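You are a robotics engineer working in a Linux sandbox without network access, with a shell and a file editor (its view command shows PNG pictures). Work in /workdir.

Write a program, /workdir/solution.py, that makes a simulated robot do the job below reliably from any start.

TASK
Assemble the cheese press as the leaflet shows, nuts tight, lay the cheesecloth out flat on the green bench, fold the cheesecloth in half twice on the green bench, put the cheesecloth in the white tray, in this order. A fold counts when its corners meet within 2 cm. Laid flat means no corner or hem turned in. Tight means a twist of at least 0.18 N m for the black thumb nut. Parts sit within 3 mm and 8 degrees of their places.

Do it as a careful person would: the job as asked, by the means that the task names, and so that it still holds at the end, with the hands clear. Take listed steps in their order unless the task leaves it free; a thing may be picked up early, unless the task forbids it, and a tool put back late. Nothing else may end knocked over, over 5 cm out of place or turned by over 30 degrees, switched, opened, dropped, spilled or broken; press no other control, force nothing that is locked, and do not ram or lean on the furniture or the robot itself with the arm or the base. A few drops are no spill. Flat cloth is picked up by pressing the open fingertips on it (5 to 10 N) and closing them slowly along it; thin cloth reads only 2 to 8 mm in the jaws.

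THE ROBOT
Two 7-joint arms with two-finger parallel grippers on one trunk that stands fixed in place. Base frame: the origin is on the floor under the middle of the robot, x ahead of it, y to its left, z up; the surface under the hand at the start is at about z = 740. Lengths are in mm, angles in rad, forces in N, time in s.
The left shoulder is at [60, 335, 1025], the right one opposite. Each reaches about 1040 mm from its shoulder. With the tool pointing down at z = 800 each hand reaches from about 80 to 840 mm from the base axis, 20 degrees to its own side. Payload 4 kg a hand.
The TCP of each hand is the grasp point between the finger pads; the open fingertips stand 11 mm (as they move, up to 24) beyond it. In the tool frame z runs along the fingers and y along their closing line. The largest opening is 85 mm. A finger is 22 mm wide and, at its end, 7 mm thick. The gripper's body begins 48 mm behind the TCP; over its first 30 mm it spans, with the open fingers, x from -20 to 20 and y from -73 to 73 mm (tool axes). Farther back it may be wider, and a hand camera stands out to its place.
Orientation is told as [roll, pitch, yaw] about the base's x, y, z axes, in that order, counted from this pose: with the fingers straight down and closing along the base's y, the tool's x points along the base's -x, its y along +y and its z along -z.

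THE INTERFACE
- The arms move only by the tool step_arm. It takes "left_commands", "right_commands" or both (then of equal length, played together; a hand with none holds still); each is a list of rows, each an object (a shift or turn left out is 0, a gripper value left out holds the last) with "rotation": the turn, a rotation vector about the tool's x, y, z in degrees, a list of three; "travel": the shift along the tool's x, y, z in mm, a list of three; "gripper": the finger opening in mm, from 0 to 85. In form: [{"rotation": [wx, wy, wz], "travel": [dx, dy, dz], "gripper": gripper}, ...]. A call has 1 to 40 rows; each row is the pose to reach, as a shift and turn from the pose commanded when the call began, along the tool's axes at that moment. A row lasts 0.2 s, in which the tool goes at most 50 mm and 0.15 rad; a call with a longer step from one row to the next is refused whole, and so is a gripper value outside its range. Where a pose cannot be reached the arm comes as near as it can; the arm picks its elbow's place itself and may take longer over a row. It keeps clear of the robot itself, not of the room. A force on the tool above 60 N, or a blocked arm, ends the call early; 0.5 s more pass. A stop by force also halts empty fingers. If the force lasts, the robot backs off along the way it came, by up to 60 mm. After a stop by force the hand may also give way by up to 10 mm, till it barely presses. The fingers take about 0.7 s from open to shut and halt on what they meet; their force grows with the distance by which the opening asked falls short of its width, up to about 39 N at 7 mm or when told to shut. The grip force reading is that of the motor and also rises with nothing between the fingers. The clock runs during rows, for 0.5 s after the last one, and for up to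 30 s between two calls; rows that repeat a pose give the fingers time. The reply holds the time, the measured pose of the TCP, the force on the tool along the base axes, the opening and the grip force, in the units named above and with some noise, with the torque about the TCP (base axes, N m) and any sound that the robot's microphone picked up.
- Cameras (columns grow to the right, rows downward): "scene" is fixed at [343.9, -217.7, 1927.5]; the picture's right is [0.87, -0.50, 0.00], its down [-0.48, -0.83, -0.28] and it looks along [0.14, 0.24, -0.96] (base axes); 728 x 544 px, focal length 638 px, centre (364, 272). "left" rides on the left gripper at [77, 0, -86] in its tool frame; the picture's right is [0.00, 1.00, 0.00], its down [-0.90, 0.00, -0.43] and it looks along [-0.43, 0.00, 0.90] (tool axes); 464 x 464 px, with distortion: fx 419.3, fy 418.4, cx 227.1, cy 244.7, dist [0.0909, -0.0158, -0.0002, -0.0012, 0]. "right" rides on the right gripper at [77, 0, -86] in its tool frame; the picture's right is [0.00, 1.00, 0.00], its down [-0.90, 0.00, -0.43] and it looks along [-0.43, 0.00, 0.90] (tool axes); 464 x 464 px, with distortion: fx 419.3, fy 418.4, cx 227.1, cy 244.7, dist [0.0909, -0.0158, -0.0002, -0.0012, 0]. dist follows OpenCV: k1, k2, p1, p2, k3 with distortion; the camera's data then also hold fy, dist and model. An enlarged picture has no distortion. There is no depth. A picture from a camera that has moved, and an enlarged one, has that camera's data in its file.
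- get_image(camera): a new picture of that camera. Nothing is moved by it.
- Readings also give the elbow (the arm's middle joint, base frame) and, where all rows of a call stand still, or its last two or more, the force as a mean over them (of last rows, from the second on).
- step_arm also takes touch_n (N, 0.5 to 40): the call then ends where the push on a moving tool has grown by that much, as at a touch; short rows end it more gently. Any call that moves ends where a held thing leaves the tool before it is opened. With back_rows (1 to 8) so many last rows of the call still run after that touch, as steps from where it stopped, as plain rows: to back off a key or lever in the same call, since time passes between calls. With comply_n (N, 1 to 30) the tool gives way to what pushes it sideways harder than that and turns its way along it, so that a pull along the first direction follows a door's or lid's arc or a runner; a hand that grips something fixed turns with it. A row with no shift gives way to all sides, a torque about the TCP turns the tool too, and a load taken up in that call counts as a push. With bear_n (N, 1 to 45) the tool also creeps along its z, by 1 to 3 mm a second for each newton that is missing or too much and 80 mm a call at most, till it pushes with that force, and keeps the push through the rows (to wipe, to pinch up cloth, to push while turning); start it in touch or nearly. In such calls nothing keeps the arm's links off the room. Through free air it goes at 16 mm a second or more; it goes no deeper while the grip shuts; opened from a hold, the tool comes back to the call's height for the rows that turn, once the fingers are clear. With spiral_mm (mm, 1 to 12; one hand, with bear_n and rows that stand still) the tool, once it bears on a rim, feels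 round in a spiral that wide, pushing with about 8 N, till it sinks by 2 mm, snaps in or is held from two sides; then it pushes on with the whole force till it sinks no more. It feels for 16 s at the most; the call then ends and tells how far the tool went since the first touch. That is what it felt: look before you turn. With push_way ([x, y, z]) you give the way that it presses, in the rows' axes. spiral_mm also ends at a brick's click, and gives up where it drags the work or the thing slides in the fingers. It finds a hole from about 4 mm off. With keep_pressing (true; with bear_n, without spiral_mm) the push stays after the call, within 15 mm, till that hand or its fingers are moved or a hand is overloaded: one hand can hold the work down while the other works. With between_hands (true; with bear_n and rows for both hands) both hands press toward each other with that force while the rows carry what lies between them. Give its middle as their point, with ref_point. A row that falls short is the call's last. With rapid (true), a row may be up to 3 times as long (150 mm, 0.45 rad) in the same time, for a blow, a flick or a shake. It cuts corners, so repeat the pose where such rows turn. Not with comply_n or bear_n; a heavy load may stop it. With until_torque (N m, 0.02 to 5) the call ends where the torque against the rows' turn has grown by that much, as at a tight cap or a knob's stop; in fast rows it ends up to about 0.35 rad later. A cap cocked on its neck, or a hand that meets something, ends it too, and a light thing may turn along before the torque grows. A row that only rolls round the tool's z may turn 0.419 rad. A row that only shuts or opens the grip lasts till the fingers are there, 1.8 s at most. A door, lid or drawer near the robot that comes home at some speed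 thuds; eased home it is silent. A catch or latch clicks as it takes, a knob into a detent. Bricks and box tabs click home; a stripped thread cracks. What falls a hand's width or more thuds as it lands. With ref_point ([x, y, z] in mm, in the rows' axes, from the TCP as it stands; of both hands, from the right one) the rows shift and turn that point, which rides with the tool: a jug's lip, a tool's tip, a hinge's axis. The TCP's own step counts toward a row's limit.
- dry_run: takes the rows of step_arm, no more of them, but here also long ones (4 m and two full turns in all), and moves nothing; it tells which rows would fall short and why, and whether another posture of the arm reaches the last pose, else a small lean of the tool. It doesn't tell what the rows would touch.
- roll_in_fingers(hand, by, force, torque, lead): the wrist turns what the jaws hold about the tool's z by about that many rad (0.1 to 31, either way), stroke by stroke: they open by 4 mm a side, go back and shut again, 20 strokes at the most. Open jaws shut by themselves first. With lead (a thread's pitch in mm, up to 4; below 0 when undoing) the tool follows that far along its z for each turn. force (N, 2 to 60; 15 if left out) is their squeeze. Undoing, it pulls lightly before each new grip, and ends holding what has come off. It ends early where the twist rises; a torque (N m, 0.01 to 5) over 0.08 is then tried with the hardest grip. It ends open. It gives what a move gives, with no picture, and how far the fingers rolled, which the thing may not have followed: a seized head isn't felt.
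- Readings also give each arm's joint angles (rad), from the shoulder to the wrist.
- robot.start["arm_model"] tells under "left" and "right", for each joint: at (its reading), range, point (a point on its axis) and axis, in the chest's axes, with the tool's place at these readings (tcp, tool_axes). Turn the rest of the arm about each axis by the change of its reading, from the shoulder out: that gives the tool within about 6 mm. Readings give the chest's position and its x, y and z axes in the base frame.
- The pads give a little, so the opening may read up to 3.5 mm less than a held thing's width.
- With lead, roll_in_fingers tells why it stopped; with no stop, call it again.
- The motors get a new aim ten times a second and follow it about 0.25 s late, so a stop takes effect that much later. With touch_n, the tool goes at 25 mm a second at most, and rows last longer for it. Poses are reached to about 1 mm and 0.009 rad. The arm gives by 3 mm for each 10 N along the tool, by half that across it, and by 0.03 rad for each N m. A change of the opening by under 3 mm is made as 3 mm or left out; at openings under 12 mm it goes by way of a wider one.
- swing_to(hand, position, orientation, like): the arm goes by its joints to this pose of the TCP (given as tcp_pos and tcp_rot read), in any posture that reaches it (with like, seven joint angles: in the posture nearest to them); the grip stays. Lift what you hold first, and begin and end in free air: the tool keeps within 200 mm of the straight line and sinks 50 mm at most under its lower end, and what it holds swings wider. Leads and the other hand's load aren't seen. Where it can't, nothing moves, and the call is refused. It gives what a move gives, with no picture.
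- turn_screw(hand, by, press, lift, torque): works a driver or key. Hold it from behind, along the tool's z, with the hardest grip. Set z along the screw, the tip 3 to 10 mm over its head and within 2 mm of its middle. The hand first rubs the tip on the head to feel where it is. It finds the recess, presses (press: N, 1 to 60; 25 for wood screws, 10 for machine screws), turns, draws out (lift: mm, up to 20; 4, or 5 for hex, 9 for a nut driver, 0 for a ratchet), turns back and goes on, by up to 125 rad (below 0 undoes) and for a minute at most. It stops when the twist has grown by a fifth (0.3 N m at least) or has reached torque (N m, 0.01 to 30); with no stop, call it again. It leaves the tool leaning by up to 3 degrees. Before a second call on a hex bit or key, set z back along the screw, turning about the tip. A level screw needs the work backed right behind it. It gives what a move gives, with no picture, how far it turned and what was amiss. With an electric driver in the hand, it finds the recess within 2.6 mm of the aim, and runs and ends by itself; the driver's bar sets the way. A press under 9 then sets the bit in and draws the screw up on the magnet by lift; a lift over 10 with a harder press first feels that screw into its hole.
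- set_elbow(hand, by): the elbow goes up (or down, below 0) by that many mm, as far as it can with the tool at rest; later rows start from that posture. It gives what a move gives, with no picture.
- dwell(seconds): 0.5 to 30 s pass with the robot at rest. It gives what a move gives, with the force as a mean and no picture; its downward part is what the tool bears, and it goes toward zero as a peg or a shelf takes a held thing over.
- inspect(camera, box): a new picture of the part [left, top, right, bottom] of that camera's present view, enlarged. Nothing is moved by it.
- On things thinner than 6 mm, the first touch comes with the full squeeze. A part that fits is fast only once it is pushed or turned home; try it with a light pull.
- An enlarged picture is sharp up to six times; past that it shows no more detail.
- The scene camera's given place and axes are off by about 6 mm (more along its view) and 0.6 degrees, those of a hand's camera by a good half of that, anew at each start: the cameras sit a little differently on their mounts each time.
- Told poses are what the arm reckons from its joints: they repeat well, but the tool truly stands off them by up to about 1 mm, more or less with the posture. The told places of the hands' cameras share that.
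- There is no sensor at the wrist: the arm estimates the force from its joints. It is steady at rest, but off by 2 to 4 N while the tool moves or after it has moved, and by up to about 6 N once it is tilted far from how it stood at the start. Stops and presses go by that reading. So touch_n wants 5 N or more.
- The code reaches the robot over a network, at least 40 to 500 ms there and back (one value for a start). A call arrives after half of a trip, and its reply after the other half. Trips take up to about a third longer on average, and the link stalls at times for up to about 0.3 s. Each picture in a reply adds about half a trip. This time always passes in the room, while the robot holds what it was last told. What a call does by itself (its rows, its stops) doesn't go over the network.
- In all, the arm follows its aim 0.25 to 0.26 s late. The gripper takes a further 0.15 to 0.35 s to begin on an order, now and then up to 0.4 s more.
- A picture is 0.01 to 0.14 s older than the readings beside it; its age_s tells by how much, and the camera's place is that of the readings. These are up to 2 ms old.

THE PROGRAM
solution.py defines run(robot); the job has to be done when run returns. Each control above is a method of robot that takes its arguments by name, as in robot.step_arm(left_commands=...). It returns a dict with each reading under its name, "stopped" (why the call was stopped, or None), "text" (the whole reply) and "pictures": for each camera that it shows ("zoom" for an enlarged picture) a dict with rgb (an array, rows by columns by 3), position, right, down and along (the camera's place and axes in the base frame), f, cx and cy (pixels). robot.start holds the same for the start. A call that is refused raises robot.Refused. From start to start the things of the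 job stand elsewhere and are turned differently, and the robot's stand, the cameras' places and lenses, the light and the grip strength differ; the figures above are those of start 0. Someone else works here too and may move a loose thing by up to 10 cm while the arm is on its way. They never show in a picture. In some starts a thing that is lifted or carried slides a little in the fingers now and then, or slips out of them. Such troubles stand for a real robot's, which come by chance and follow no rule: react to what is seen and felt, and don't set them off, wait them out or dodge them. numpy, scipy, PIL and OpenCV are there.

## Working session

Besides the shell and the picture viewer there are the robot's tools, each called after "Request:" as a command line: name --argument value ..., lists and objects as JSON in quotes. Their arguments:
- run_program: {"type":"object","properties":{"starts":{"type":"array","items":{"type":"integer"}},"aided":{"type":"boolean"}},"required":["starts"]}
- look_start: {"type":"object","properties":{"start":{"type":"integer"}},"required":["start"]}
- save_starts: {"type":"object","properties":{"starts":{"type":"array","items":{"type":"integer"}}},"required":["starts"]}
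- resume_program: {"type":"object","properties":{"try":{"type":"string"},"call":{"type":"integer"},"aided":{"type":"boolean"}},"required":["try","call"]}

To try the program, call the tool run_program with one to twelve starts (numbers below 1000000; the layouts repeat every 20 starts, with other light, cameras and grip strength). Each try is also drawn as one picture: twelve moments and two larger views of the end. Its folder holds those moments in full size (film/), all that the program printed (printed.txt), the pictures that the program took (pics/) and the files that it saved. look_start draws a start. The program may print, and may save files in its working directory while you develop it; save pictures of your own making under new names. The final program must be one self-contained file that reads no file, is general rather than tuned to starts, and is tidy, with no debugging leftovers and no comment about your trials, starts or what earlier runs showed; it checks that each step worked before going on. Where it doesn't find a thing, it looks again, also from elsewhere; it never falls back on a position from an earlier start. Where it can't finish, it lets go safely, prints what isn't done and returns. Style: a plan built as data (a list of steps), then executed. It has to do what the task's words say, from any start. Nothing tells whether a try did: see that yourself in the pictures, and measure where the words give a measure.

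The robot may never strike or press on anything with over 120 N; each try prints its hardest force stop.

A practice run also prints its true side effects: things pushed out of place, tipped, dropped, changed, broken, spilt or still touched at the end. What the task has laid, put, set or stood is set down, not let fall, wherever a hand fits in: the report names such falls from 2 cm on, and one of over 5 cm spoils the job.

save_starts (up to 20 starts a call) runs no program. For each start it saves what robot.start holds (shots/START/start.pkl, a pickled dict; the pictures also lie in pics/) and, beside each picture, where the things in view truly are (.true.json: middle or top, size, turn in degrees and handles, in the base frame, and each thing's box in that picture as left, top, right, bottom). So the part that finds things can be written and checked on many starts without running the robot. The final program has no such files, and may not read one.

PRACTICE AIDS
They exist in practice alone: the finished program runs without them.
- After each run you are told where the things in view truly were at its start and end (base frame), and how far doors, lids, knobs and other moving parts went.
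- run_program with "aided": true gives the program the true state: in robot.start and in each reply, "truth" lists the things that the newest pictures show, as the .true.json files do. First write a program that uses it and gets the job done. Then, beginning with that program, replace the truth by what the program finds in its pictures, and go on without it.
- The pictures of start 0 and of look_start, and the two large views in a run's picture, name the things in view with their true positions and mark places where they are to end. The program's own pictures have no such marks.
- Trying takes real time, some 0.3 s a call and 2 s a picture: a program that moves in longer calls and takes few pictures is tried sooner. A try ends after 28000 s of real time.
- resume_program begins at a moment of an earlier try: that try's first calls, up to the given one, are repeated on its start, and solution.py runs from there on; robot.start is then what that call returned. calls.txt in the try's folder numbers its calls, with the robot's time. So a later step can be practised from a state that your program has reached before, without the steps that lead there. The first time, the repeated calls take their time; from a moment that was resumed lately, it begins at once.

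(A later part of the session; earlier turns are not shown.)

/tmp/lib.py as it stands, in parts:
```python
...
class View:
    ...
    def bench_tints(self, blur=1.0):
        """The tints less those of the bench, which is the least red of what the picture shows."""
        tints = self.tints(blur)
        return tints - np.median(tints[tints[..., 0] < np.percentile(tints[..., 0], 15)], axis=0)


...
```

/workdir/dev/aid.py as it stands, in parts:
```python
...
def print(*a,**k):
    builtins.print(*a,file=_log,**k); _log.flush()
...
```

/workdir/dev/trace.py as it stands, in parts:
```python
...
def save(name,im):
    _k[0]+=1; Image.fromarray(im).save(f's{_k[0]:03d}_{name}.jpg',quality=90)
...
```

View /workdir/v/a.png

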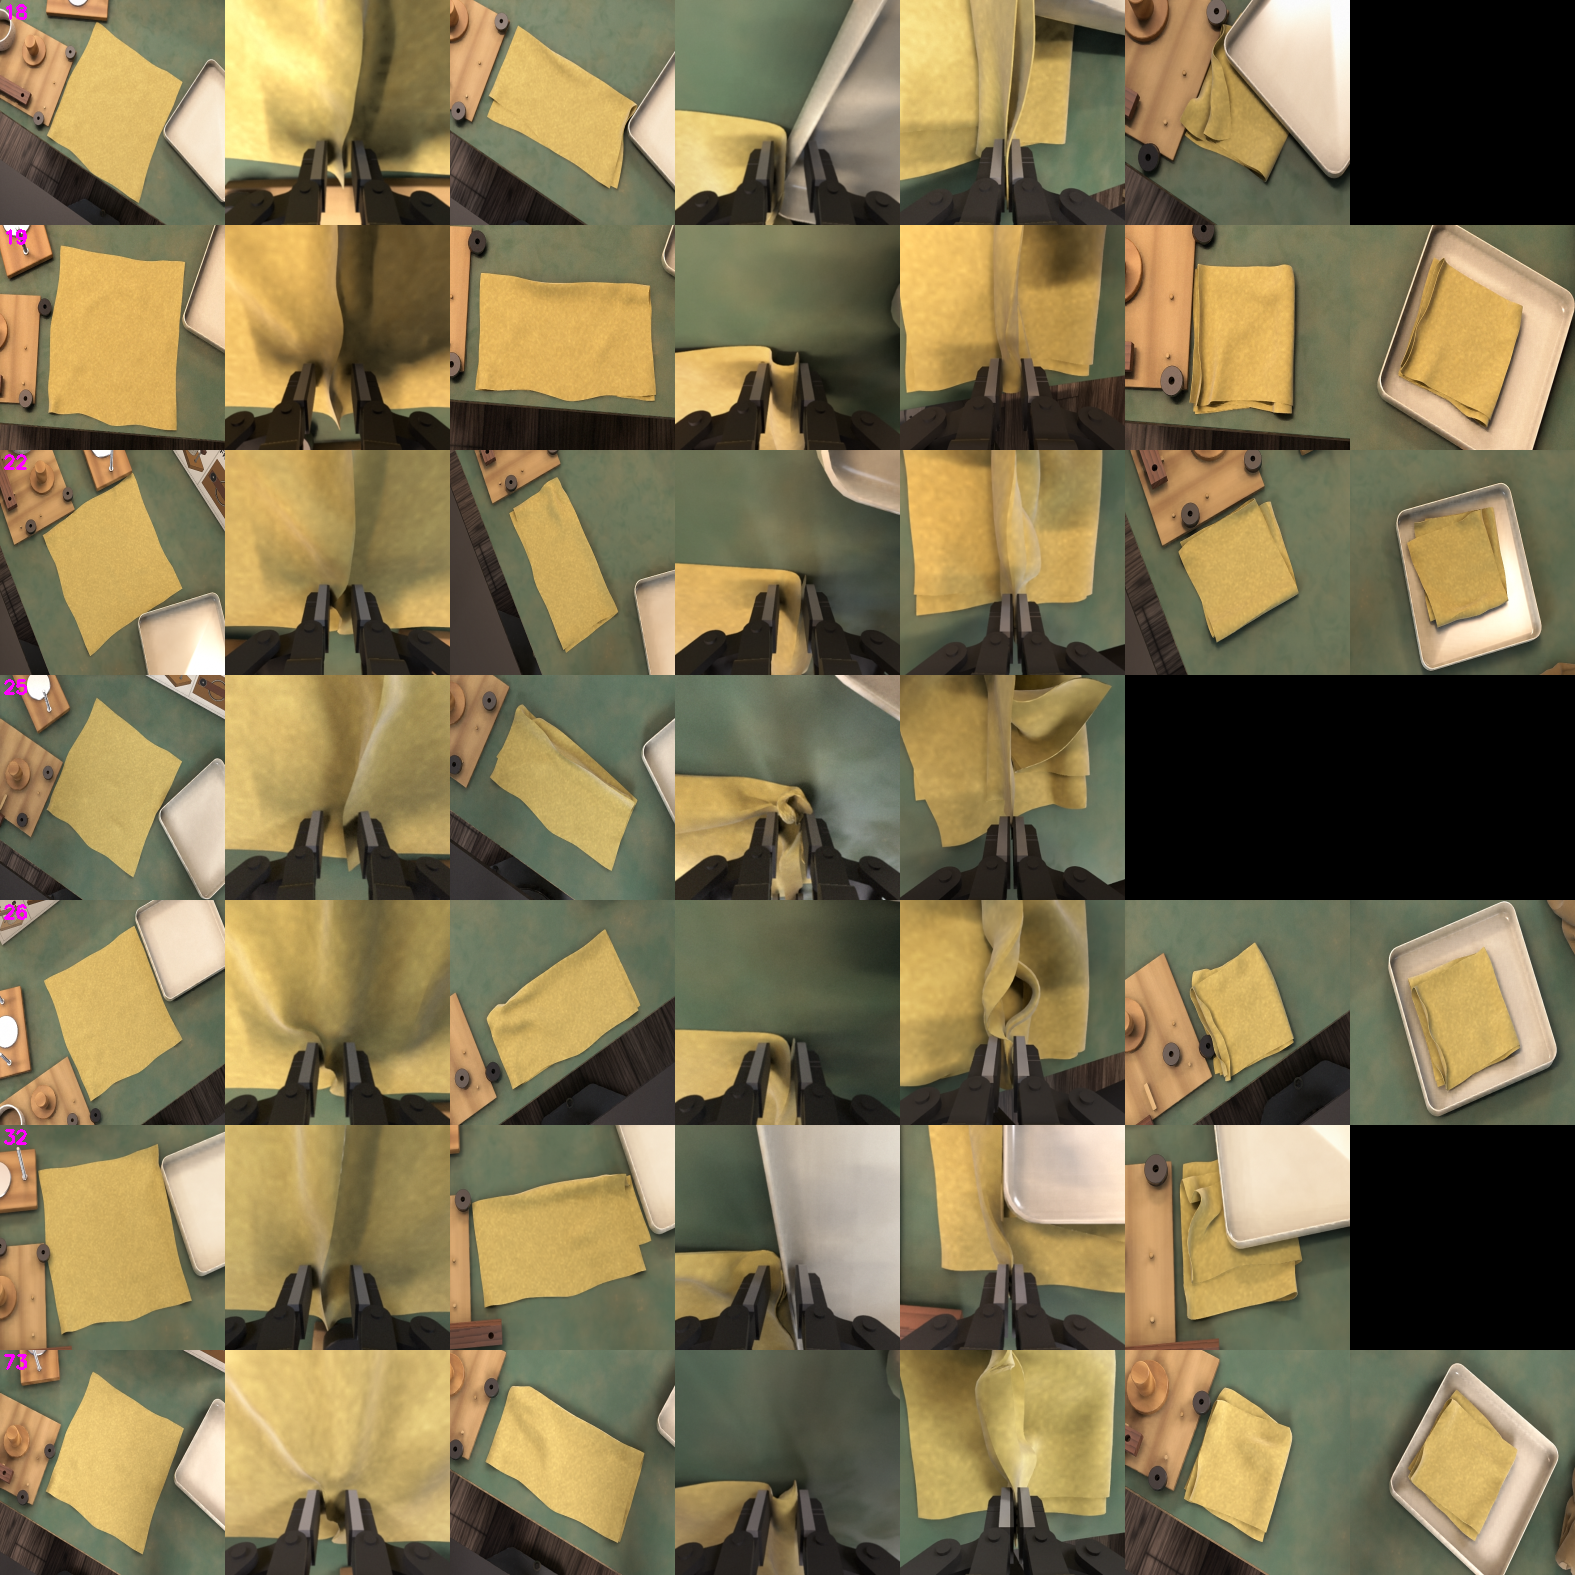

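```bash
cd /workdir; cat dev/[1-5][0-9]_*.py > /tmp/lib.py; python3 - <<'E'
import pickle,runpy,numpy as np,glob,cv2
from PIL import Image
L=runpy.run_path('/tmp/lib.py'); np.set_printoptions(precision=2,suppress=True)
ims=[]
for f in ['runs/058_start18/s05_zF0.pkl','runs/058_start26/s10_sight.pkl']:
    o=pickle.load(open(f,'rb')); pic=o[0]
    v=L['View'](pic); m=L['cloth_mask'](v); t=v.bench_tints(1.2)
    im=v.rgb.copy(); 
    for c in L['contours_of'](m): cv2.polylines(im,[c.astype(np.int32)],True,(255,0,255),1)
    ims.append(cv2.resize(im,(560,480)))
    if 'F0' in f:
        H,W=m.shape; print(H,W)
        for y,x in ((.5,.5),(.3,.2),(.25,.25),(.35,.15),(.45,.15),(.2,.3),(.9,.8)): print((y,x),v.rgb[int(y*H),int(x*W)],t[int(y*H),int(x*W)])
Image.fromarray(np.hstack(ims)).save('v/a.png')
E
```

```text
544 728
(0.5, 0.5) [233 199 115] [ 0.23 -0.3   0.48]
(0.3, 0.2) [222 172 119] [ 0.32 -0.12  0.34]
(0.25, 0.25) [216 166 117] [ 0.33 -0.12  0.31]
(0.35, 0.15) [221 171 119] [ 0.32 -0.12  0.34]
(0.45, 0.15) [200 155 109] [ 0.33 -0.11  0.23]
(0.2, 0.3) [129 132 104] [0.06 0.   0.09]
(0.9, 0.8) [101 115  89] [-0.04 -0.   -0.05]
```

View /workdir/v/a.png

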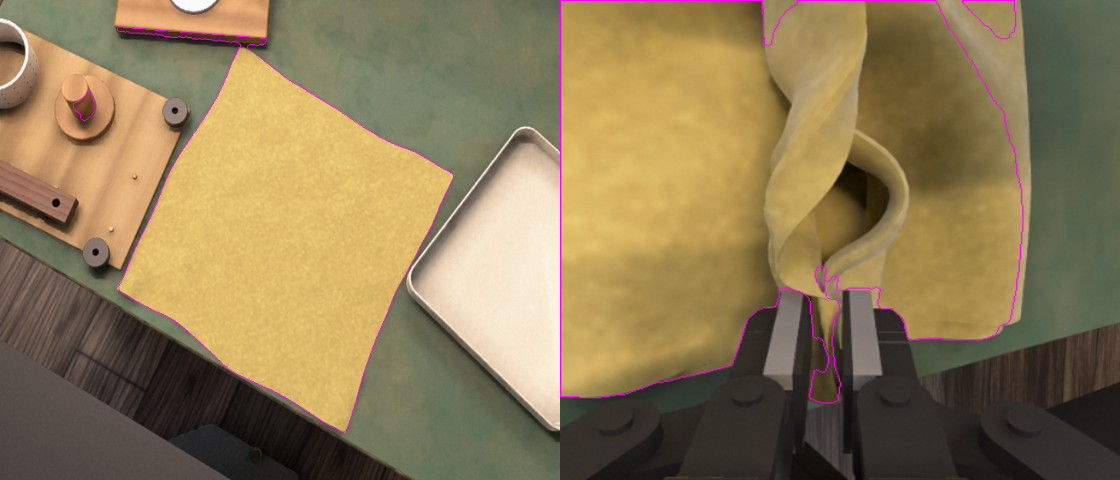

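```bash
cd /workdir; ls; ls dev; wc -l dev/[1-9][0-9]_*.py; cat dev/build.sh
```

```text
__pycache__
dev
pics
runs
shots
solution.py
start0
v
10_core.py
20_vision.py
25_models.py
30_parts.py
35_job.py
40_press.py
50_cloth.py
60_fold.py
80_exec.py
aid.py
base0.py
build.sh
cdev.py
cl.py
cl2.py
cl3.py
counter
cs.sh
cs2.sh
cs3.sh
dims.py
flip_60_fold.txt
grid.py
main_c1.py
main_c10.py
main_c11.py
main_c12.py
main_c13.py
main_c14.py
main_c15.py
main_c16.py
main_c17.py
main_c18.py
main_c19.py
main_c2.py
main_c20.py
main_c21.py
main_c22.py
main_c23.py
main_c24.py
main_c3.py
main_c4.py
main_c5.py
main_c6.py
main_c7.py
main_c8.py
main_c9.py
main_d1.py
main_d2.py
main_data.py
main_k1.py
main_p1.py
main_p2.py
main_p3.py
main_p4.py
main_p5.py
main_p6.py
main_r1.py
main_r2.py
main_r3.py
main_r4.py
mock.py
nip.py
nip_old.py
old2_50_cloth.txt
old_50_cloth.py
old_60_fold.txt
show.py
sum.sh
tools.py
trace.py
  307 dev/10_core.py
   91 dev/20_vision.py
  269 dev/25_models.py
   26 dev/30_parts.py
   78 dev/35_job.py
  402 dev/40_press.py
  236 dev/50_cloth.py
  163 dev/60_fold.py
   45 dev/80_exec.py
 1617 total
#!/bin/bash
# usage: build.sh [dev mains...]  -> solution.py
cd /workdir
cat dev/[1-9][0-9]_*.py "$@" > solution.py && python3 -m py_compile solution.py
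```

```bash
cd /workdir; cat dev/10_core.py
```

```text
"""Assemble the cheese press, then spread, fold and put away the cheesecloth.

Lengths are in mm and angles in rad, in the robot's base frame unless a name says otherwise.
"""
import math
from dataclasses import dataclass, field

import cv2
import numpy as np
from scipy import ndimage
from scipy.optimize import least_squares
from scipy.spatial.transform import Rotation

PI = math.pi
HANDS = ("left", "right")
SIDE = {"left": 1.0, "right": -1.0}
UP = np.array([0.0, 0.0, 1.0])
FINGERS_DOWN = np.diag([-1.0, 1.0, -1.0])
BENCH = 740.0
TRAVEL_Z = 975.0


class Trouble(Exception):
    """A step did not work out; it may be tried again."""


# ---------------------------------------------------------------- geometry

def vec(*values):
    return np.array(values, float)


def norm(v):
    return float(np.linalg.norm(v))


def unit(v):
    return np.asarray(v, float) / max(norm(v), 1e-9)


def at_height(point, z):
    return vec(point[0], point[1], z)


def heading(v):
    return math.atan2(v[1], v[0])


def along(angle):
    return vec(math.cos(angle), math.sin(angle), 0.0)


def wrap(angle, period=2 * PI):
    return (angle + period / 2) % period - period / 2


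def turned(rotvec):
    return Rotation.from_rotvec(rotvec).as_matrix()


def about_z(angle):
    return turned(UP * angle)


def rotvec_of(matrix):
    return Rotation.from_matrix(matrix).as_rotvec()


def swing(a, b):
    """The smallest rotation, as a vector, that takes direction a to direction b."""
    axis = np.cross(a, b)
    return unit(axis) * math.atan2(norm(axis), float(np.dot(a, b)))


@dataclass
class Frame:
    """A rigid placement: origin p, and the axes as the columns of R."""
    p: np.ndarray
    R: np.ndarray = field(default_factory=lambda: np.eye(3))

    def __matmul__(self, other):
        return Frame(self.p + self.R @ other.p, self.R @ other.R)

    def inverse(self):
        return Frame(-self.R.T @ self.p, self.R.T)

    def place(self, points):
        return np.asarray(points, float) @ self.R.T + self.p

    def local(self, points):
        return (np.asarray(points, float) - self.p) @ self.R

    def nudged(self, step):
        return Frame(self.p + step[:3], turned(step[3:6]) @ self.R)

    @property
    def yaw(self):
        return heading(self.R[:, 0])

    @property
    def tilt(self):
        return math.acos(min(1.0, abs(self.R[2, 2])))


@dataclass
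class Pose:
    """A tool pose. Its yaw is not wrapped: 0 and 2 pi are the two ends of the wrist's travel."""
    p: np.ndarray
    yaw: float = PI
    lean: np.ndarray = field(default_factory=lambda: np.zeros(3))

    @staticmethod
    def of(frame, near_yaw):
        lean = swing(-UP, frame.R[:, 2])
        yaw = heading((turned(-lean) @ frame.R @ FINGERS_DOWN)[:, 0])
        return Pose(frame.p.copy(), near_yaw + wrap(yaw - near_yaw), lean)

    @property
    def frame(self):
        return Frame(self.p, turned(self.lean) @ about_z(self.yaw) @ FINGERS_DOWN)

    def shifted(self, shift):
        return Pose(self.p + shift, self.yaw, self.lean)

    def at(self, z):
        return Pose(at_height(self.p, z), self.yaw, self.lean)

    def toward(self, other, share):
        return Pose(self.p + (other.p - self.p) * share, self.yaw + (other.yaw - self.yaw) * share,
                    self.lean + (other.lean - self.lean) * share)


def shoulder(hand):
    return vec(60.0, 335.0 * SIDE[hand], 1025.0)


def easy_yaw(hand, point):
    """The yaw at which the wrist is in the middle of its travel over this point."""
    return PI + heading(point - shoulder(hand))


def nearest_yaw(yaw, wanted, period=2 * PI):
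    return wanted + wrap(yaw - wanted, period)


def stretch(hand, pose):
    """How far the wrist is from the shoulder in this pose."""
    return norm(pose.p - 310 * pose.frame.R[:, 2] - shoulder(hand))


def within_reach(hand, pose):
    """The pose, leaning toward the shoulder or away from it as far as the arm needs."""
    inward = np.cross(UP, unit(at_height(shoulder(hand) - pose.p, 0)))
    way = inward if stretch(hand, pose) > 500 else -inward
    for angle in np.arange(0, 1.2, 0.02):
        leaning = Pose(pose.p, pose.yaw, pose.lean + way * angle)
        if 248 < stretch(hand, leaning) < 724:
            break
    return leaning


# ---------------------------------------------------------------- the arms

class Arms:
    """Moves the two arms in base-frame poses and keeps their latest readings."""

    def __init__(self, robot):
        self.robot = robot
        self.reading = robot.start
        self.aim = {}
        for hand in HANDS:
            self.resync(hand)

    def call(self, name, **arguments):
        try:
            reply = getattr(self.robot, name)(**arguments)
        except self.robot.Refused as refusal:
            raise Trouble(f"{name} was refused: {refusal}") from refusal
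        if "left_tcp_pos" in reply:
            self.reading = reply
        return reply

    def tool(self, hand):
        turn = Rotation.from_euler("xyz", self.reading[hand + "_tcp_rot"]).as_matrix()
        return Frame(vec(*self.reading[hand + "_tcp_pos"]), turn @ FINGERS_DOWN)

    def joints(self, hand):
        return vec(*self.reading[hand + "_joint angles"])

    def gap(self, hand):
        return float(self.reading[hand + "_finger_gap"])

    def force(self, hand):
        return vec(*self.reading.get(hand + "_mean force", self.reading[hand + "_ft_force"]))

    def resync(self, hand):
        """Takes the measured pose as the aim. The last joint tells how far the wrist is wound."""
        tool = self.tool(hand)
        self.aim[hand] = Pose.of(tool, easy_yaw(hand, tool.p) - SIDE[hand] * self.joints(hand)[6])

    def rows(self, hand, poses, grips=None):
        start = self.aim[hand].frame.inverse()
        rows = []
        for i, pose in enumerate(poses):
            step = start @ pose.frame
            rows.append({"travel": step.p.tolist(), "rotation": np.degrees(rotvec_of(step.R)).tolist()})
            if grips is not None and grips[i] is not None:
                rows[-1]["gripper"] = float(grips[i])
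        return rows

    def play(self, paths, grips=None, **options):
        """Runs one pose a row for each hand in paths. Returns why it was stopped, or None."""
        for first in range(0, len(next(iter(paths.values()))), 40):
            part = slice(first, first + 40)
            commands = {hand + "_commands": self.rows(hand, path[part], grips and grips[part])
                        for hand, path in paths.items()}
            reply = self.call("step_arm", **commands, **options)
            stopped = reply["stopped"] or ("out of reach" if "out of reach" in reply["text"] else None)
            for hand, path in paths.items():
                self.aim[hand] = path[part][-1]
                if stopped or "bear_n" in options:
                    self.resync(hand)
            if stopped:
                return stopped
        return None

    def trace(self, routes, speed):
        """Cuts routes (equally many way poses for each hand) into rows."""
        paths = {hand: [] for hand in routes}
        here = {hand: self.aim[hand] for hand in routes}
        for goals in zip(*routes.values()):
            count = 1
            for hand, goal in zip(routes, goals):
                turn = abs(goal.yaw - here[hand].yaw) + norm(goal.lean - here[hand].lean)
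                count = max(count, math.ceil(norm(goal.p - here[hand].p) / (0.2 * speed)), math.ceil(turn / 0.14))
            for hand, goal in zip(routes, goals):
                paths[hand] += [here[hand].toward(goal, (i + 1) / count) for i in range(count)]
                here[hand] = goal
        return paths

    def move_both(self, routes, speed=230.0, grip=None, rest=0, **options):
        paths = self.trace(routes, speed)
        paths = {hand: path + path[-1:] * rest for hand, path in paths.items()}
        count = len(next(iter(paths.values())))
        return self.play(paths, None if grip is None else [grip] * count, **options)

    def move(self, hand, *route, **options):
        return self.move_both({hand: route}, **options)

    def grip(self, hand, opening):
        return self.play({hand: [self.aim[hand]] * 2}, [opening] * 2)

    def settle(self, hand, pose):
        """Goes to the pose and takes out what the readings show of the remaining error."""
        self.move(hand, pose, speed=100)
        for _ in range(3):
            tool, aim = Pose.of(self.tool(hand), pose.yaw), self.aim[hand]
            if norm((tool.p - pose.p)[:2]) < 0.3 and abs(tool.yaw - pose.yaw) < 0.003:
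                return
            self.move(hand, Pose(aim.p + pose.p - tool.p, aim.yaw + pose.yaw - tool.yaw, aim.lean))

    def lower(self, hand, z, touch=7.0, speed=25.0):
        """Feels its way straight down to z. Returns how far above z it ended."""
        self.move(hand, self.aim[hand].at(z), speed=speed, touch_n=touch)
        return self.tool(hand).p[2] - z

    def press_down(self, paths, force, grips=None, **options):
        """Runs the paths while the hands push down with this force."""
        frame = self.aim[next(iter(paths))].frame
        return self.play(paths, grips, bear_n=force, push_way=(frame.R.T @ -UP).tolist(), **options)

    def crossing(self, hand, pose, height):
        """A route to the pose that goes up to this height, across and down."""
        here = self.aim[hand]
        top = [here.at(max(here.p[2], height)), pose.at(max(pose.p[2], height))]
        return [within_reach(hand, way) for way in top] + [pose]

    def travel(self, hand, pose, height=TRAVEL_Z, **options):
        stopped = self.move(hand, *self.crossing(hand, pose, height), **options)
        if stopped and norm(self.tool(hand).p - pose.p) > 8:
            raise Trouble(f"the {hand} hand did not get through: {stopped}")

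    def swing(self, hand, pose):
        """Goes to the pose by the joints, through free air, and ends with the elbow a little outward."""
        bearing = SIDE[hand] * heading(pose.p - shoulder(hand))
        twist = SIDE[hand] * (pose.yaw - easy_yaw(hand, pose.p))
        turn = Rotation.from_matrix(pose.frame.R @ FINGERS_DOWN).as_euler("xyz")
        self.call("swing_to", hand=hand, position=pose.p.tolist(), orientation=turn.tolist(),
                  like=[-bearing - 0.5, 0.6, -0.7, 1.4, 0.35, 1.3, -twist - 0.3])
        self.resync(hand)

    def rise(self, height, hands=HANDS):
        low = [hand for hand in hands if self.aim[hand].p[2] < height - 5]
        if low:
            self.move_both({hand: [within_reach(hand, self.aim[hand].at(height))] for hand in low})

    def park(self, hands=HANDS):
        """Takes the arms out of the scene camera's way."""
        spots = {hand: Pose(vec(400, 620 * SIDE[hand], 1020), PI + 0.7 * SIDE[hand]) for hand in hands}
        away = [hand for hand in hands if norm(self.aim[hand].p - spots[hand].p) > 8]
        self.rise(TRAVEL_Z, away)
        for hand in sorted(away, key=lambda hand: self.aim[hand].p[0]):
            try:
                self.swing(hand, spots[hand])
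            except Trouble:
                self.move(hand, within_reach(hand, self.aim[hand].shifted(vec(0, 200 * SIDE[hand], 0))))
                self.swing(hand, spots[hand])
```

```bash
cd /workdir; cat dev/50_cloth.py
```

```text
# ---------------------------------------------------------------- the cloth: seeing it

CLOTH = 310.0
CLOTH_TOP = BENCH + 3
CORNERS = ((1, -1), (1, 1), (-1, 1), (-1, -1))


@dataclass
class Sheet:
    """The cloth from above: its outline, and the rectangle that fits it, with x about away from the robot."""
    outline: np.ndarray
    frame: Frame
    size: np.ndarray

    @staticmethod
    def of(outline):
        yaw = wrap(math.radians(cv2.minAreaRect(outline[:, :2].astype(np.float32))[2]), PI / 2)
        frame = Frame(outline.mean(axis=0), about_z(yaw))
        for _ in range(3):
            local, turns, ends = frame.local(outline), [], []
            for axis in (0, 1):
                across = local[:, 1 - axis]
                middle = np.abs(across) < 0.8 * np.percentile(np.abs(across), 90)
                for side in (-1, 1):
                    edge = middle & (local[:, axis] * side > 0)
                    slope, end = np.polyfit(across[edge], local[edge, axis], 1)
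                    turns.append((slope if axis else -slope, edge.sum()))
                    ends.append(end)
            ends = np.reshape(ends, (2, 2))
            turn = np.average([turn for turn, _ in turns], weights=[count ** 2.0 for _, count in turns])
            frame = frame @ Frame(vec(*ends.mean(axis=1), 0), about_z(turn))
        return Sheet(outline, frame, ends[:, 1] - ends[:, 0])

    @property
    def corners(self):
        """Far right, far left, near left and near right."""
        local = self.frame.local(self.outline)[:, :2]
        return self.outline[[np.argmax(local @ signs) for signs in CORNERS]]

    @property
    def area(self):
        return cv2.contourArea(self.outline[:, :2].astype(np.float32))

    def span(self, axis, place):
        """The two ends of the cloth along one of its axes, on the line that is this far from its middle."""
        local = self.frame.local(self.outline)
        halves = [local[local[:, axis] * side > 0] for side in (-1, 1)]
        misses = [np.abs(half[:, 1 - axis] - place) for half in halves]
        return [self.frame.place(half[miss < miss.min() + 15].mean(axis=0)) for half, miss in zip(halves, misses)]

    def corner_way(self, corner):
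        """The direction that halves the cloth's angle at this corner, pointing in."""
        offsets = self.outline - corner
        distance = np.linalg.norm(offsets, axis=1)
        ways = (offsets / np.maximum(distance, 1)[:, None])[(distance > 15) & (distance < 42)]
        sides = np.cross(ways.mean(axis=0), ways)[:, 2] > 0
        return heading(unit(ways[sides].mean(axis=0)) + unit(ways[~sides].mean(axis=0)))


def cloth_mask(view):
    tints = view.bench_tints(1.2)
    return cleaned((tints[..., 1] < -0.15) & (-tints[..., 1] > 0.62 * tints[..., 0]), 5)


def cloth_outline(view, least=0.1):
    for contour in contours_of(cloth_mask(view))[:1]:
        outline = view.on_level(contour, CLOTH_TOP)
        if cv2.contourArea(outline[:, :2].astype(np.float32)) > least * CLOTH ** 2:
            return outline
    raise Trouble("the cloth was not found")


def see_cloth(job, closely=False):
    """The cloth as the scene camera shows it. A closer look with the left hand first corrects that camera."""
    rough = cloth_outline(job.survey())
    low, high = rough.min(axis=0), rough.max(axis=0)
    view = job.zoom((low + high) / 2, *((high - low)[:2] / 2 + 30))
    if closely:
        sheet = Sheet.of(cloth_outline(view))
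        yaw = nearest_yaw(sheet.frame.yaw, easy_yaw("left", sheet.frame.p), PI / 2)
        above = Pose(at_height(sheet.frame.p + along(yaw) * 60, 1070), yaw, 0.44 * np.cross(UP, along(yaw)))
        job.arms.swing("left", within_reach("left", above))
        job.arms.grip("left", 0)
        nearby = Sheet(cloth_outline(job.look("left")), sheet.frame, sheet.size)
        for pixel, seen, true in zip(job.scene.pixels(sheet.corners), sheet.corners, nearby.corners):
            if norm(seen - true) < 25:
                job.add_landmark(job.scene.on_level(pixel, CLOTH_TOP), true)
        view.remount(job.mounts["scene"])
        job.arms.park()
    return Sheet.of(cloth_outline(view))


def find_lane(job, back, ahead, half_width, wanted):
    """The frame near the wanted point that has most bare bench round this rectangle."""
    room = job.room(cv2.dilate(cloth_mask(job.overview), np.ones((7, 7), np.uint8)))
    spots = [(x, y) for x in np.arange(-back, ahead + 1, (back + ahead) / 24) for y in (-half_width, half_width)]
    spots += [(x, y) for x in (-back, 0, ahead) for y in np.linspace(-half_width, half_width, 25)]
    distance = np.linalg.norm(GROUND - at_height(wanted, BENCH), axis=-1)
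    choices = []
    for yaw in np.radians(np.arange(-20, 21, 4)):
        shifts = (about_z(yaw)[:2, :2] @ np.transpose(spots)).T / GRID
        spare = np.min([ndimage.shift(room, -shift, order=0, cval=-50) for shift in shifts], axis=0)
        rating = np.minimum(spare, 16) - 0.0008 * distance ** 2 - 12 * abs(yaw)
        choices.append((rating.max(), GROUND.reshape(-1, 3)[rating.argmax()], yaw))
    _, place, yaw = max(choices, key=lambda choice: choice[0])
    return Frame(place, about_z(yaw))


# ---------------------------------------------------------------- the cloth: holding it

TIP = fingertip(0)


def tips_at(hand, point, yaw, lean=np.zeros(3)):
    """The pose in which the shut fingertips are at the point, leaning more if the arm needs that."""
    lean = within_reach(hand, Pose(point + turned(lean) @ UP * TIP, yaw, lean)).lean
    return Pose(point + turned(lean) @ UP * TIP, yaw, lean)


@dataclass
class Nip:
    """A hand's place at a ridge of cloth: where its shut fingertips are, and which way is out across the ridge.

    camera is 1 or -1 for the way along the ridge that the hand's camera is on; splay leans the wrist that way.
    """
    point: np.ndarray
    out: float
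    camera: float
    splay: float = 0.0

    def pose(self, hand, roll=0.0):
        """With a roll, the wrist leans inward across the ridge."""
        ridge = along(self.out + self.camera * PI / 2)
        yaw = nearest_yaw(heading(ridge) + PI, easy_yaw(hand, self.point))
        lean = turned(np.cross(along(self.out), UP) * roll) @ turned(np.cross(UP, ridge) * self.splay)
        level = Pose.of(Frame(self.point, lean @ about_z(yaw) @ FINGERS_DOWN), yaw)
        return tips_at(hand, self.point, level.yaw, level.lean)

    def opened(self, hand, gap):
        """The pose in which the lowest edges of the open fingers are at the nip's height."""
        pose = self.pose(hand)
        return pose.shifted(UP * 11 * math.sin(norm(pose.lean)) + pose.frame.R[:, 2] * (TIP - fingertip(gap)))

    def moved(self, outward=0.0, up=0.0):
        return Nip(self.point + along(self.out) * outward + UP * up, self.out, self.camera, self.splay)

    def toward(self, other, share):
        return Nip(self.point + (other.point - self.point) * share, self.out + wrap(other.out - self.out) * share,
                   self.camera, self.splay + (other.splay - self.splay) * share)


def posed(nips, outward=0.0, up=0.0, roll=0.0):
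    return {hand: nip.moved(outward, up).pose(hand, roll) for hand, nip in nips.items()}


def carry(job, *stages, **options):
    """Moves the hands together through stages, each of which has a pose for every one of them."""
    job.arms.move_both({hand: [stage[hand] for stage in stages] for hand in stages[0]}, **options)


def come_over(job, poses, opening):
    """Brings the hands through free air to a little above these poses."""
    arms = job.arms
    middle = np.mean([pose.p for pose in poses.values()], axis=0)
    for hand in sorted(poses, key=lambda hand: -poses[hand].p[0]):
        if norm((arms.aim[hand].p - poses[hand].p)[:2]) > 200:
            arms.rise(TRAVEL_Z, [hand])
            aside = poses[hand].shifted(unit(at_height(poses[hand].p - middle, 0)) * 30)
            arms.swing(hand, within_reach(hand, aside.at(TRAVEL_Z)))
    carry(job, {hand: pose.shifted(UP * 60) for hand, pose in poses.items()}, grip=opening)


def pinch(job, nips, opening, force, sweep=False, thickness=0.0, ease=14.0, step=6):
    """Presses the open fingers on the cloth and shuts them slowly. From the gap ease on, they no longer press.

    With sweep the inner finger stays put. The hand rolls so that it stands higher than the outer one by thickness.
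    """
    def pose(hand, gap, reach):
        shut = nips[hand].moved((gap - opening) / 2 * sweep, thickness / 2).pose(hand, -thickness / (max(gap, 14) + 7))
        return shut.shifted(UP * 11 * math.sin(norm(shut.lean)) + shut.frame.R[:, 2] * (TIP - reach))

    arms, reach = job.arms, fingertip(opening)
    touch = {hand: pose(hand, opening, reach) for hand in nips}
    come_over(job, touch, opening)
    carry(job, *({hand: touch[hand].shifted(UP * rise) for hand in nips} for rise in (40, 8, 4, 1)), grip=opening)
    bear_down(job, nips, force)
    gaps = [*np.linspace(opening, ease, math.ceil((opening - ease) / step) + 1)[1:], ease, ease, ease]
    arms.play({hand: [pose(hand, gap, 0.3 * reach + 0.7 * fingertip(gap + step)).shifted(arms.aim[hand].p - touch[hand].p)
                      for gap in gaps] for hand in nips}, gaps, bear_n=force)
    pinched(job, nips)
    arms.play({hand: [arms.aim[hand].shifted(UP * 1.5)] * 6 for hand in nips}, [ease, ease, 0, 0, 0, 0])
    check_holding(job, nips)


def check_holding(job, hands=HANDS):
    for hand in hands:
        if not 0.7 < job.arms.gap(hand) < 16:
            raise Trouble(f"the {hand} hand does not hold the cloth")


def scoop(job, nips, opening=44.0, force=8.0, outside=4.0, thickness=0.0, ease=14.0):
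    """One finger pins the cloth near its edge and the other pushes the edge up against it. Returns the holds."""
    pinch(job, {hand: nip.moved(outside - opening / 2) for hand, nip in nips.items()}, opening, force, True, thickness, ease)
    return {hand: nip.moved(outside - opening + ease / 2) for hand, nip in nips.items()}


def open_along(job, ways, opening):
    """Opens the fingers while each hand moves its way by half the opening."""
    arms = job.arms
    gaps = [*np.linspace(14, opening, math.ceil((opening - 14) / 8) + 1), opening]
    arms.play({hand: [arms.aim[hand].shifted(way * gap / 2) for gap in gaps] for hand, way in ways.items()}, gaps)


def lift_off(job, hands=HANDS, by=34.0):
    arms = job.arms
    carry(job, {hand: within_reach(hand, arms.aim[hand].shifted(UP * by)) for hand in hands}, speed=100)


def bear_down(job, hands, force):
    job.arms.play({hand: [job.arms.aim[hand]] * 4 for hand in hands}, bear_n=force)


def wipe_outward(job, nips, first, last, force=6.0, wait=0):
    """The fingers press at the nips, open by first. The inner one stays there while the outer one wipes outward."""
    def pose(hand, gap):
        return nips[hand].moved((gap - first) / 2).opened(hand, gap)

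    arms = job.arms
    bear_down(job, nips, force)
    start = max(first + 6, 13)
    gaps = [*np.linspace(start, last, math.ceil((last - start) / 6) + 1)] + [last] * (2 + 5 * wait)
    arms.play({hand: [pose(hand, gap).shifted(arms.aim[hand].p - pose(hand, first).p) for gap in gaps] for hand in nips},
              gaps, bear_n=force)
    lift_off(job, nips)
```

```bash
cd /workdir; cat dev/60_fold.py; cat dev/80_exec.py
```

```text
# ---------------------------------------------------------------- the cloth: laying it flat

FLAT_SPOT = vec(480, 0, 0)
STRIP_SPOT = vec(420, 0, 0)
STACK_SPOT = vec(430, 40, 0)
TRAY_AREA = vec(560, -320, BENCH), 240


def see_tray(job):
    for tray in find_from_afar(job.overview, TRAY, *TRAY_AREA)[:1]:
        return tray
    raise Trouble("the tray was not found")


def draw_out(job, sheet):
    """Hangs the cloth by its near corners and draws it along the bench. Returns where the hands let it go."""
    def line(x, z, slack=0.0, splay=0.0):
        return {hand: Nip(lane.place(vec(x, (CLOTH / 2 - 36 - slack) * side, z)), lane.yaw + side * PI / 2, -side, splay)
                for hand, side in SIDE.items()}

    lane = find_lane(job, 160, 175, 157, FLAT_SPOT)
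    nips = {}
    for hand, corner in zip(HANDS, sheet.corners[2:]):
        out = sheet.corner_way(corner) + PI - SIDE[hand] * PI / 4
        nips[hand] = Nip(at_height(corner, BENCH) + along(out - SIDE[hand] * PI / 2) * 6, out, -SIDE[hand])
    held = scoop(job, nips, opening=40, force=7, outside=3)
    near = lane.local(np.mean([nip.point for nip in held.values()], axis=0))[0]
    carry(job, posed(held, up=36), speed=100)
    carry(job, *map(posed, (line(near + 40, 135, 5), line(40, 320), line(200, 320, splay=-0.2))), speed=200, rest=1)
    check_holding(job)
    carry(job, *map(posed, (line(200, 296, splay=-0.2), line(-20, 46), line(-70, 13), line(-141, 11))), speed=150, rest=1)
    carry(job, posed(line(-146, 8)), speed=80)
    open_along(job, {hand: lane.R[:, 1] * side for hand, side in SIDE.items()}, 46)
    lift_off(job)
    return line(-146, 0)


def smooth_corner(job, sheet, hand, nip):
    """Wipes out the ridge that the hand has left at its corner, if the corner has not sprung out by itself."""
    local = Frame(nip.point, about_z(nip.out)).local(sheet.outline)
    reach = local[np.abs(local[:, 1] + 4 * nip.camera) < 9, 0].max(initial=0)
    if not 5 < reach < 30:
        return
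    astride = {face: nip.moved(reach + face - 15) for face in (8, -9)}
    come_over(job, {hand: astride[8].opened(hand, 30)}, 30)
    carry(job, {hand: astride[8].moved(up=21).opened(hand, 30)}, speed=100, rest=2)
    carry(job, *({hand: astride[-9].moved(up=up).opened(hand, 30)} for up in (4, 1)), speed=60)
    wipe_outward(job, {hand: astride[-9]}, 30, 30 + min(46 - reach, 42))


def pull_taut(job, sheet):
    """Presses on the far left and near right corners and slides them apart."""
    inward = -sheet.frame.R[:, 0] - sheet.frame.R[:, 1]
    spots = {"left": sheet.corners[1] + inward * 14, "right": sheet.corners[3] - inward * 8}
    apart = unit(spots["left"] - spots["right"])
    poses = {hand: tips_at(hand, at_height(spot, BENCH), easy_yaw(hand, spot)) for hand, spot in spots.items()}
    come_over(job, poses, 0)
    carry(job, *({hand: pose.shifted(UP * up) for hand, pose in poses.items()} for up in (20, 8, 3)), grip=0)
    bear_down(job, HANDS, 5)
    job.arms.play({hand: [job.arms.aim[hand].shifted(apart * side * way) for way in (*np.linspace(2.8, 14, 5), 14)]
                   for hand, side in SIDE.items()}, bear_n=5)
    lift_off(job)


def lay_flat(job):
    ends = draw_out(job, see_cloth(job, closely=True))
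    smooth_corner(job, see_cloth(job), "right", ends["right"])
    pull_taut(job, see_cloth(job))


# ---------------------------------------------------------------- the cloth: folding it and putting it away

def fold_once(job, opening=48, ease=16):
    """Hangs the cloth by its middle line, so that the halves fall together, and lays it down away from the robot."""
    def line(frame, x, z, roll=0.0, half=130):
        return {hand: Nip(frame.place(vec(x, half * side, z)), frame.yaw, -side).pose(hand, -0.55 * roll)
                for hand, side in SIDE.items()}

    sheet = see_cloth(job, closely=True)
    strip = find_lane(job, 105, 100, 172, STRIP_SPOT)
    left, right = (np.mean(sheet.span(0, y), axis=0) for y in (122, -122))
    middle = Frame(at_height((left + right) / 2, BENCH + 2), about_z((heading(left - right) - PI / 2 + sheet.frame.yaw) / 2))
    pinch(job, {hand: Nip(middle.place(vec(0, 128 * side, 0)), middle.yaw, -side) for hand, side in SIDE.items()}, opening, 8, ease=ease)
    hang, end = CLOTH / 2 - 16, CLOTH / 4 - 24
    carry(job, line(middle, 0, 23), line(middle, 0, hang + 49), speed=130)
    carry(job, line(strip, end - hang - 85, hang + 51), speed=130, rest=2)
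    check_holding(job)
    carry(job, line(strip, end - hang - 85, hang - 2), line(strip, end - hang - 15, hang - 27),
          line(strip, end - 50, 45, 0.7), line(strip, end - 12, 12, 1), line(strip, end, 8, 1), speed=120, rest=1)
    ahead, aims = strip.R[:, 0], job.arms.aim
    open_along(job, dict.fromkeys(HANDS, ahead + UP * 0.52), 30)
    carry(job, *({hand: within_reach(hand, aims[hand].shifted(shift)) for hand in HANDS}
                 for shift in (ahead * 14, ahead * 24 + UP * 30)), speed=100)


def end_nips(far, near, out):
    """The places for both hands at the end of the strip that has these corners."""
    inward = unit(near - far)
    return {"left": Nip(at_height(far + inward * 18, BENCH), out, 1, 0.2),
            "right": Nip(at_height(near - inward * 16, BENCH), out, 1, -0.28)}


def sight_end(job, far, near):
    """The corners of the strip's left end as the right hand's camera shows them near their known places."""
    view = job.look("right")
    outline = cloth_outline(view, least=0.01)
    shape, tool = view.blockers[0]
    outline = outline[view.shows(view.pixels(outline), 3) & ~shape.hides(tool.local(outline), tool.local(view.camera.p))]
    ahead, left, _ = Frame(near, about_z(heading(far - near))).local(outline).T
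    end = np.abs(left) < 28
    if end.sum() < 40:
        return far, near
    corner = np.flatnonzero(end)[np.argmax((left - ahead)[end])]
    return far + outline[corner] - near, outline[corner]


def fold_again(job, opening=50, ease=18, short=38, roll=0.6, wait=0, force=14):
    """Carries the right end of the strip over onto its left end and smooths it down there."""
    def stage(share, up, lean=0.0):
        return {hand: held[hand].toward(goals[hand].moved(short), share).moved(up=up).pose(hand, lean * roll * (hand == "right"))
                for hand in HANDS}

    sheet = see_cloth(job)
    far_right, far_left, near_left, near_right = sheet.corners
    out = sheet.frame.yaw - PI / 2
    goals = end_nips(far_left, near_left, out)
    probe(job, "start", sheet)
    held = scoop(job, end_nips(far_right, near_right, out), opening, force, outside=4, thickness=1.0, ease=ease)
    way = norm(goals["left"].point - held["left"].point) - short
    carry(job, stage(0.04, 18), stage(0.42, 0.42 * way), stage(0.58, 0.42 * way, 0.3), stage(0.88, 12 + 0.12 * way, 0.7), speed=110, rest=1)
    check_holding(job)
    goals = end_nips(*sight_end(job, far_left, near_left), out)
    carry(job, stage(0.94, 26, 1), stage(1, 12, 1), speed=60, rest=1)
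    probe(job, "down", sheet)
    left = sheet.frame.R[:, 1]
    open_along(job, {"left": left, "right": left + UP * math.sin(roll)}, 36)
    carry(job, {hand: job.arms.aim[hand].shifted(left * 8) for hand in HANDS}, speed=60)
    lift_off(job)
    probe(job, "off", sheet)
    behind = {hand: Nip(goal.point, goal.out + PI, -goal.camera, goal.splay).moved(-52) for hand, goal in goals.items()}
    carry(job, {hand: nip.moved(up=40).opened(hand, 0) for hand, nip in behind.items()}, grip=0, rest=3)
    carry(job, *({hand: nip.moved(up=up).opened(hand, 0) for hand, nip in behind.items()} for up in (13, 7, 4)), speed=100)
    wipe_outward(job, behind, 0, 44, wait=wait)


def put_in_tray(job, opening=32, force=12, thickness=2.5, height=72, ease=16):
    """Takes the folded cloth by its spine and draws it over the tray's rim, so that its layers trail in order."""
    def place(x, z):
        return {"right": Nip(tray.p + along(way) * x + UP * z, way, 1).pose("right")}

    sheet = see_cloth(job)
    tray = see_tray(job)
    spine = Nip(at_height(sheet.span(1, 0)[0], BENCH), sheet.frame.yaw - PI / 2, 1)
    way = nearest_yaw(tray.yaw, (spine.out + heading(tray.p - spine.point)) / 2, PI / 2)
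    held = scoop(job, {"right": spine}, opening, force, outside=5, thickness=thickness, ease=ease)
    carry(job, posed(held, 12, 22), posed(held, 45, height), speed=70)
    check_holding(job, held)
    carry(job, place(-150, height), place(-70, height), place(0, height - 12), place(35, 30), place(45, 14), speed=80, rest=1)
    check_holding(job, held)
    open_along(job, {"right": along(way)}, 36)
    lift_off(job, held, 70)


# ---------------------------------------------------------------- carrying out a plan

@dataclass
class Step:
    """One step of the plan. Its action checks its own result and raises Trouble if that is not right."""
    name: str
    action: object
    arguments: tuple = ()
    tries: int = 4


def recover(job):
    """Sets down what is carried and takes the hands up, open, from wherever they were stopped."""
    arms = job.arms
    for hand in HANDS:
        arms.resync(hand)
    if job.carried is not None:
        part = job.carried[0]
        arms.grip("left", 0)
        if arms.gap("left") > part.width - 3.5:
            set_down(job)
        job.carried = None
    if "right_still pressing with" in arms.reading:
        release_base(job)
    for hand in HANDS:
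        if arms.tool(hand).p[2] < 930:
            arms.grip(hand, min(85.0, max(arms.gap(hand) + 14, 30)))
            arms.move(hand, within_reach(hand, arms.aim[hand].at(950)), speed=120)


def attempt(job, step):
    """Tries a step till it works or its tries are used up. Returns whether it worked."""
    for _ in range(step.tries):
        try:
            step.action(job, *step.arguments)
            return True
        except Trouble as trouble:
            print(f"{step.name}: {trouble}")
        try:
            recover(job)
        except Trouble as trouble:
            print(f"clearing up: {trouble}")
    return False
```

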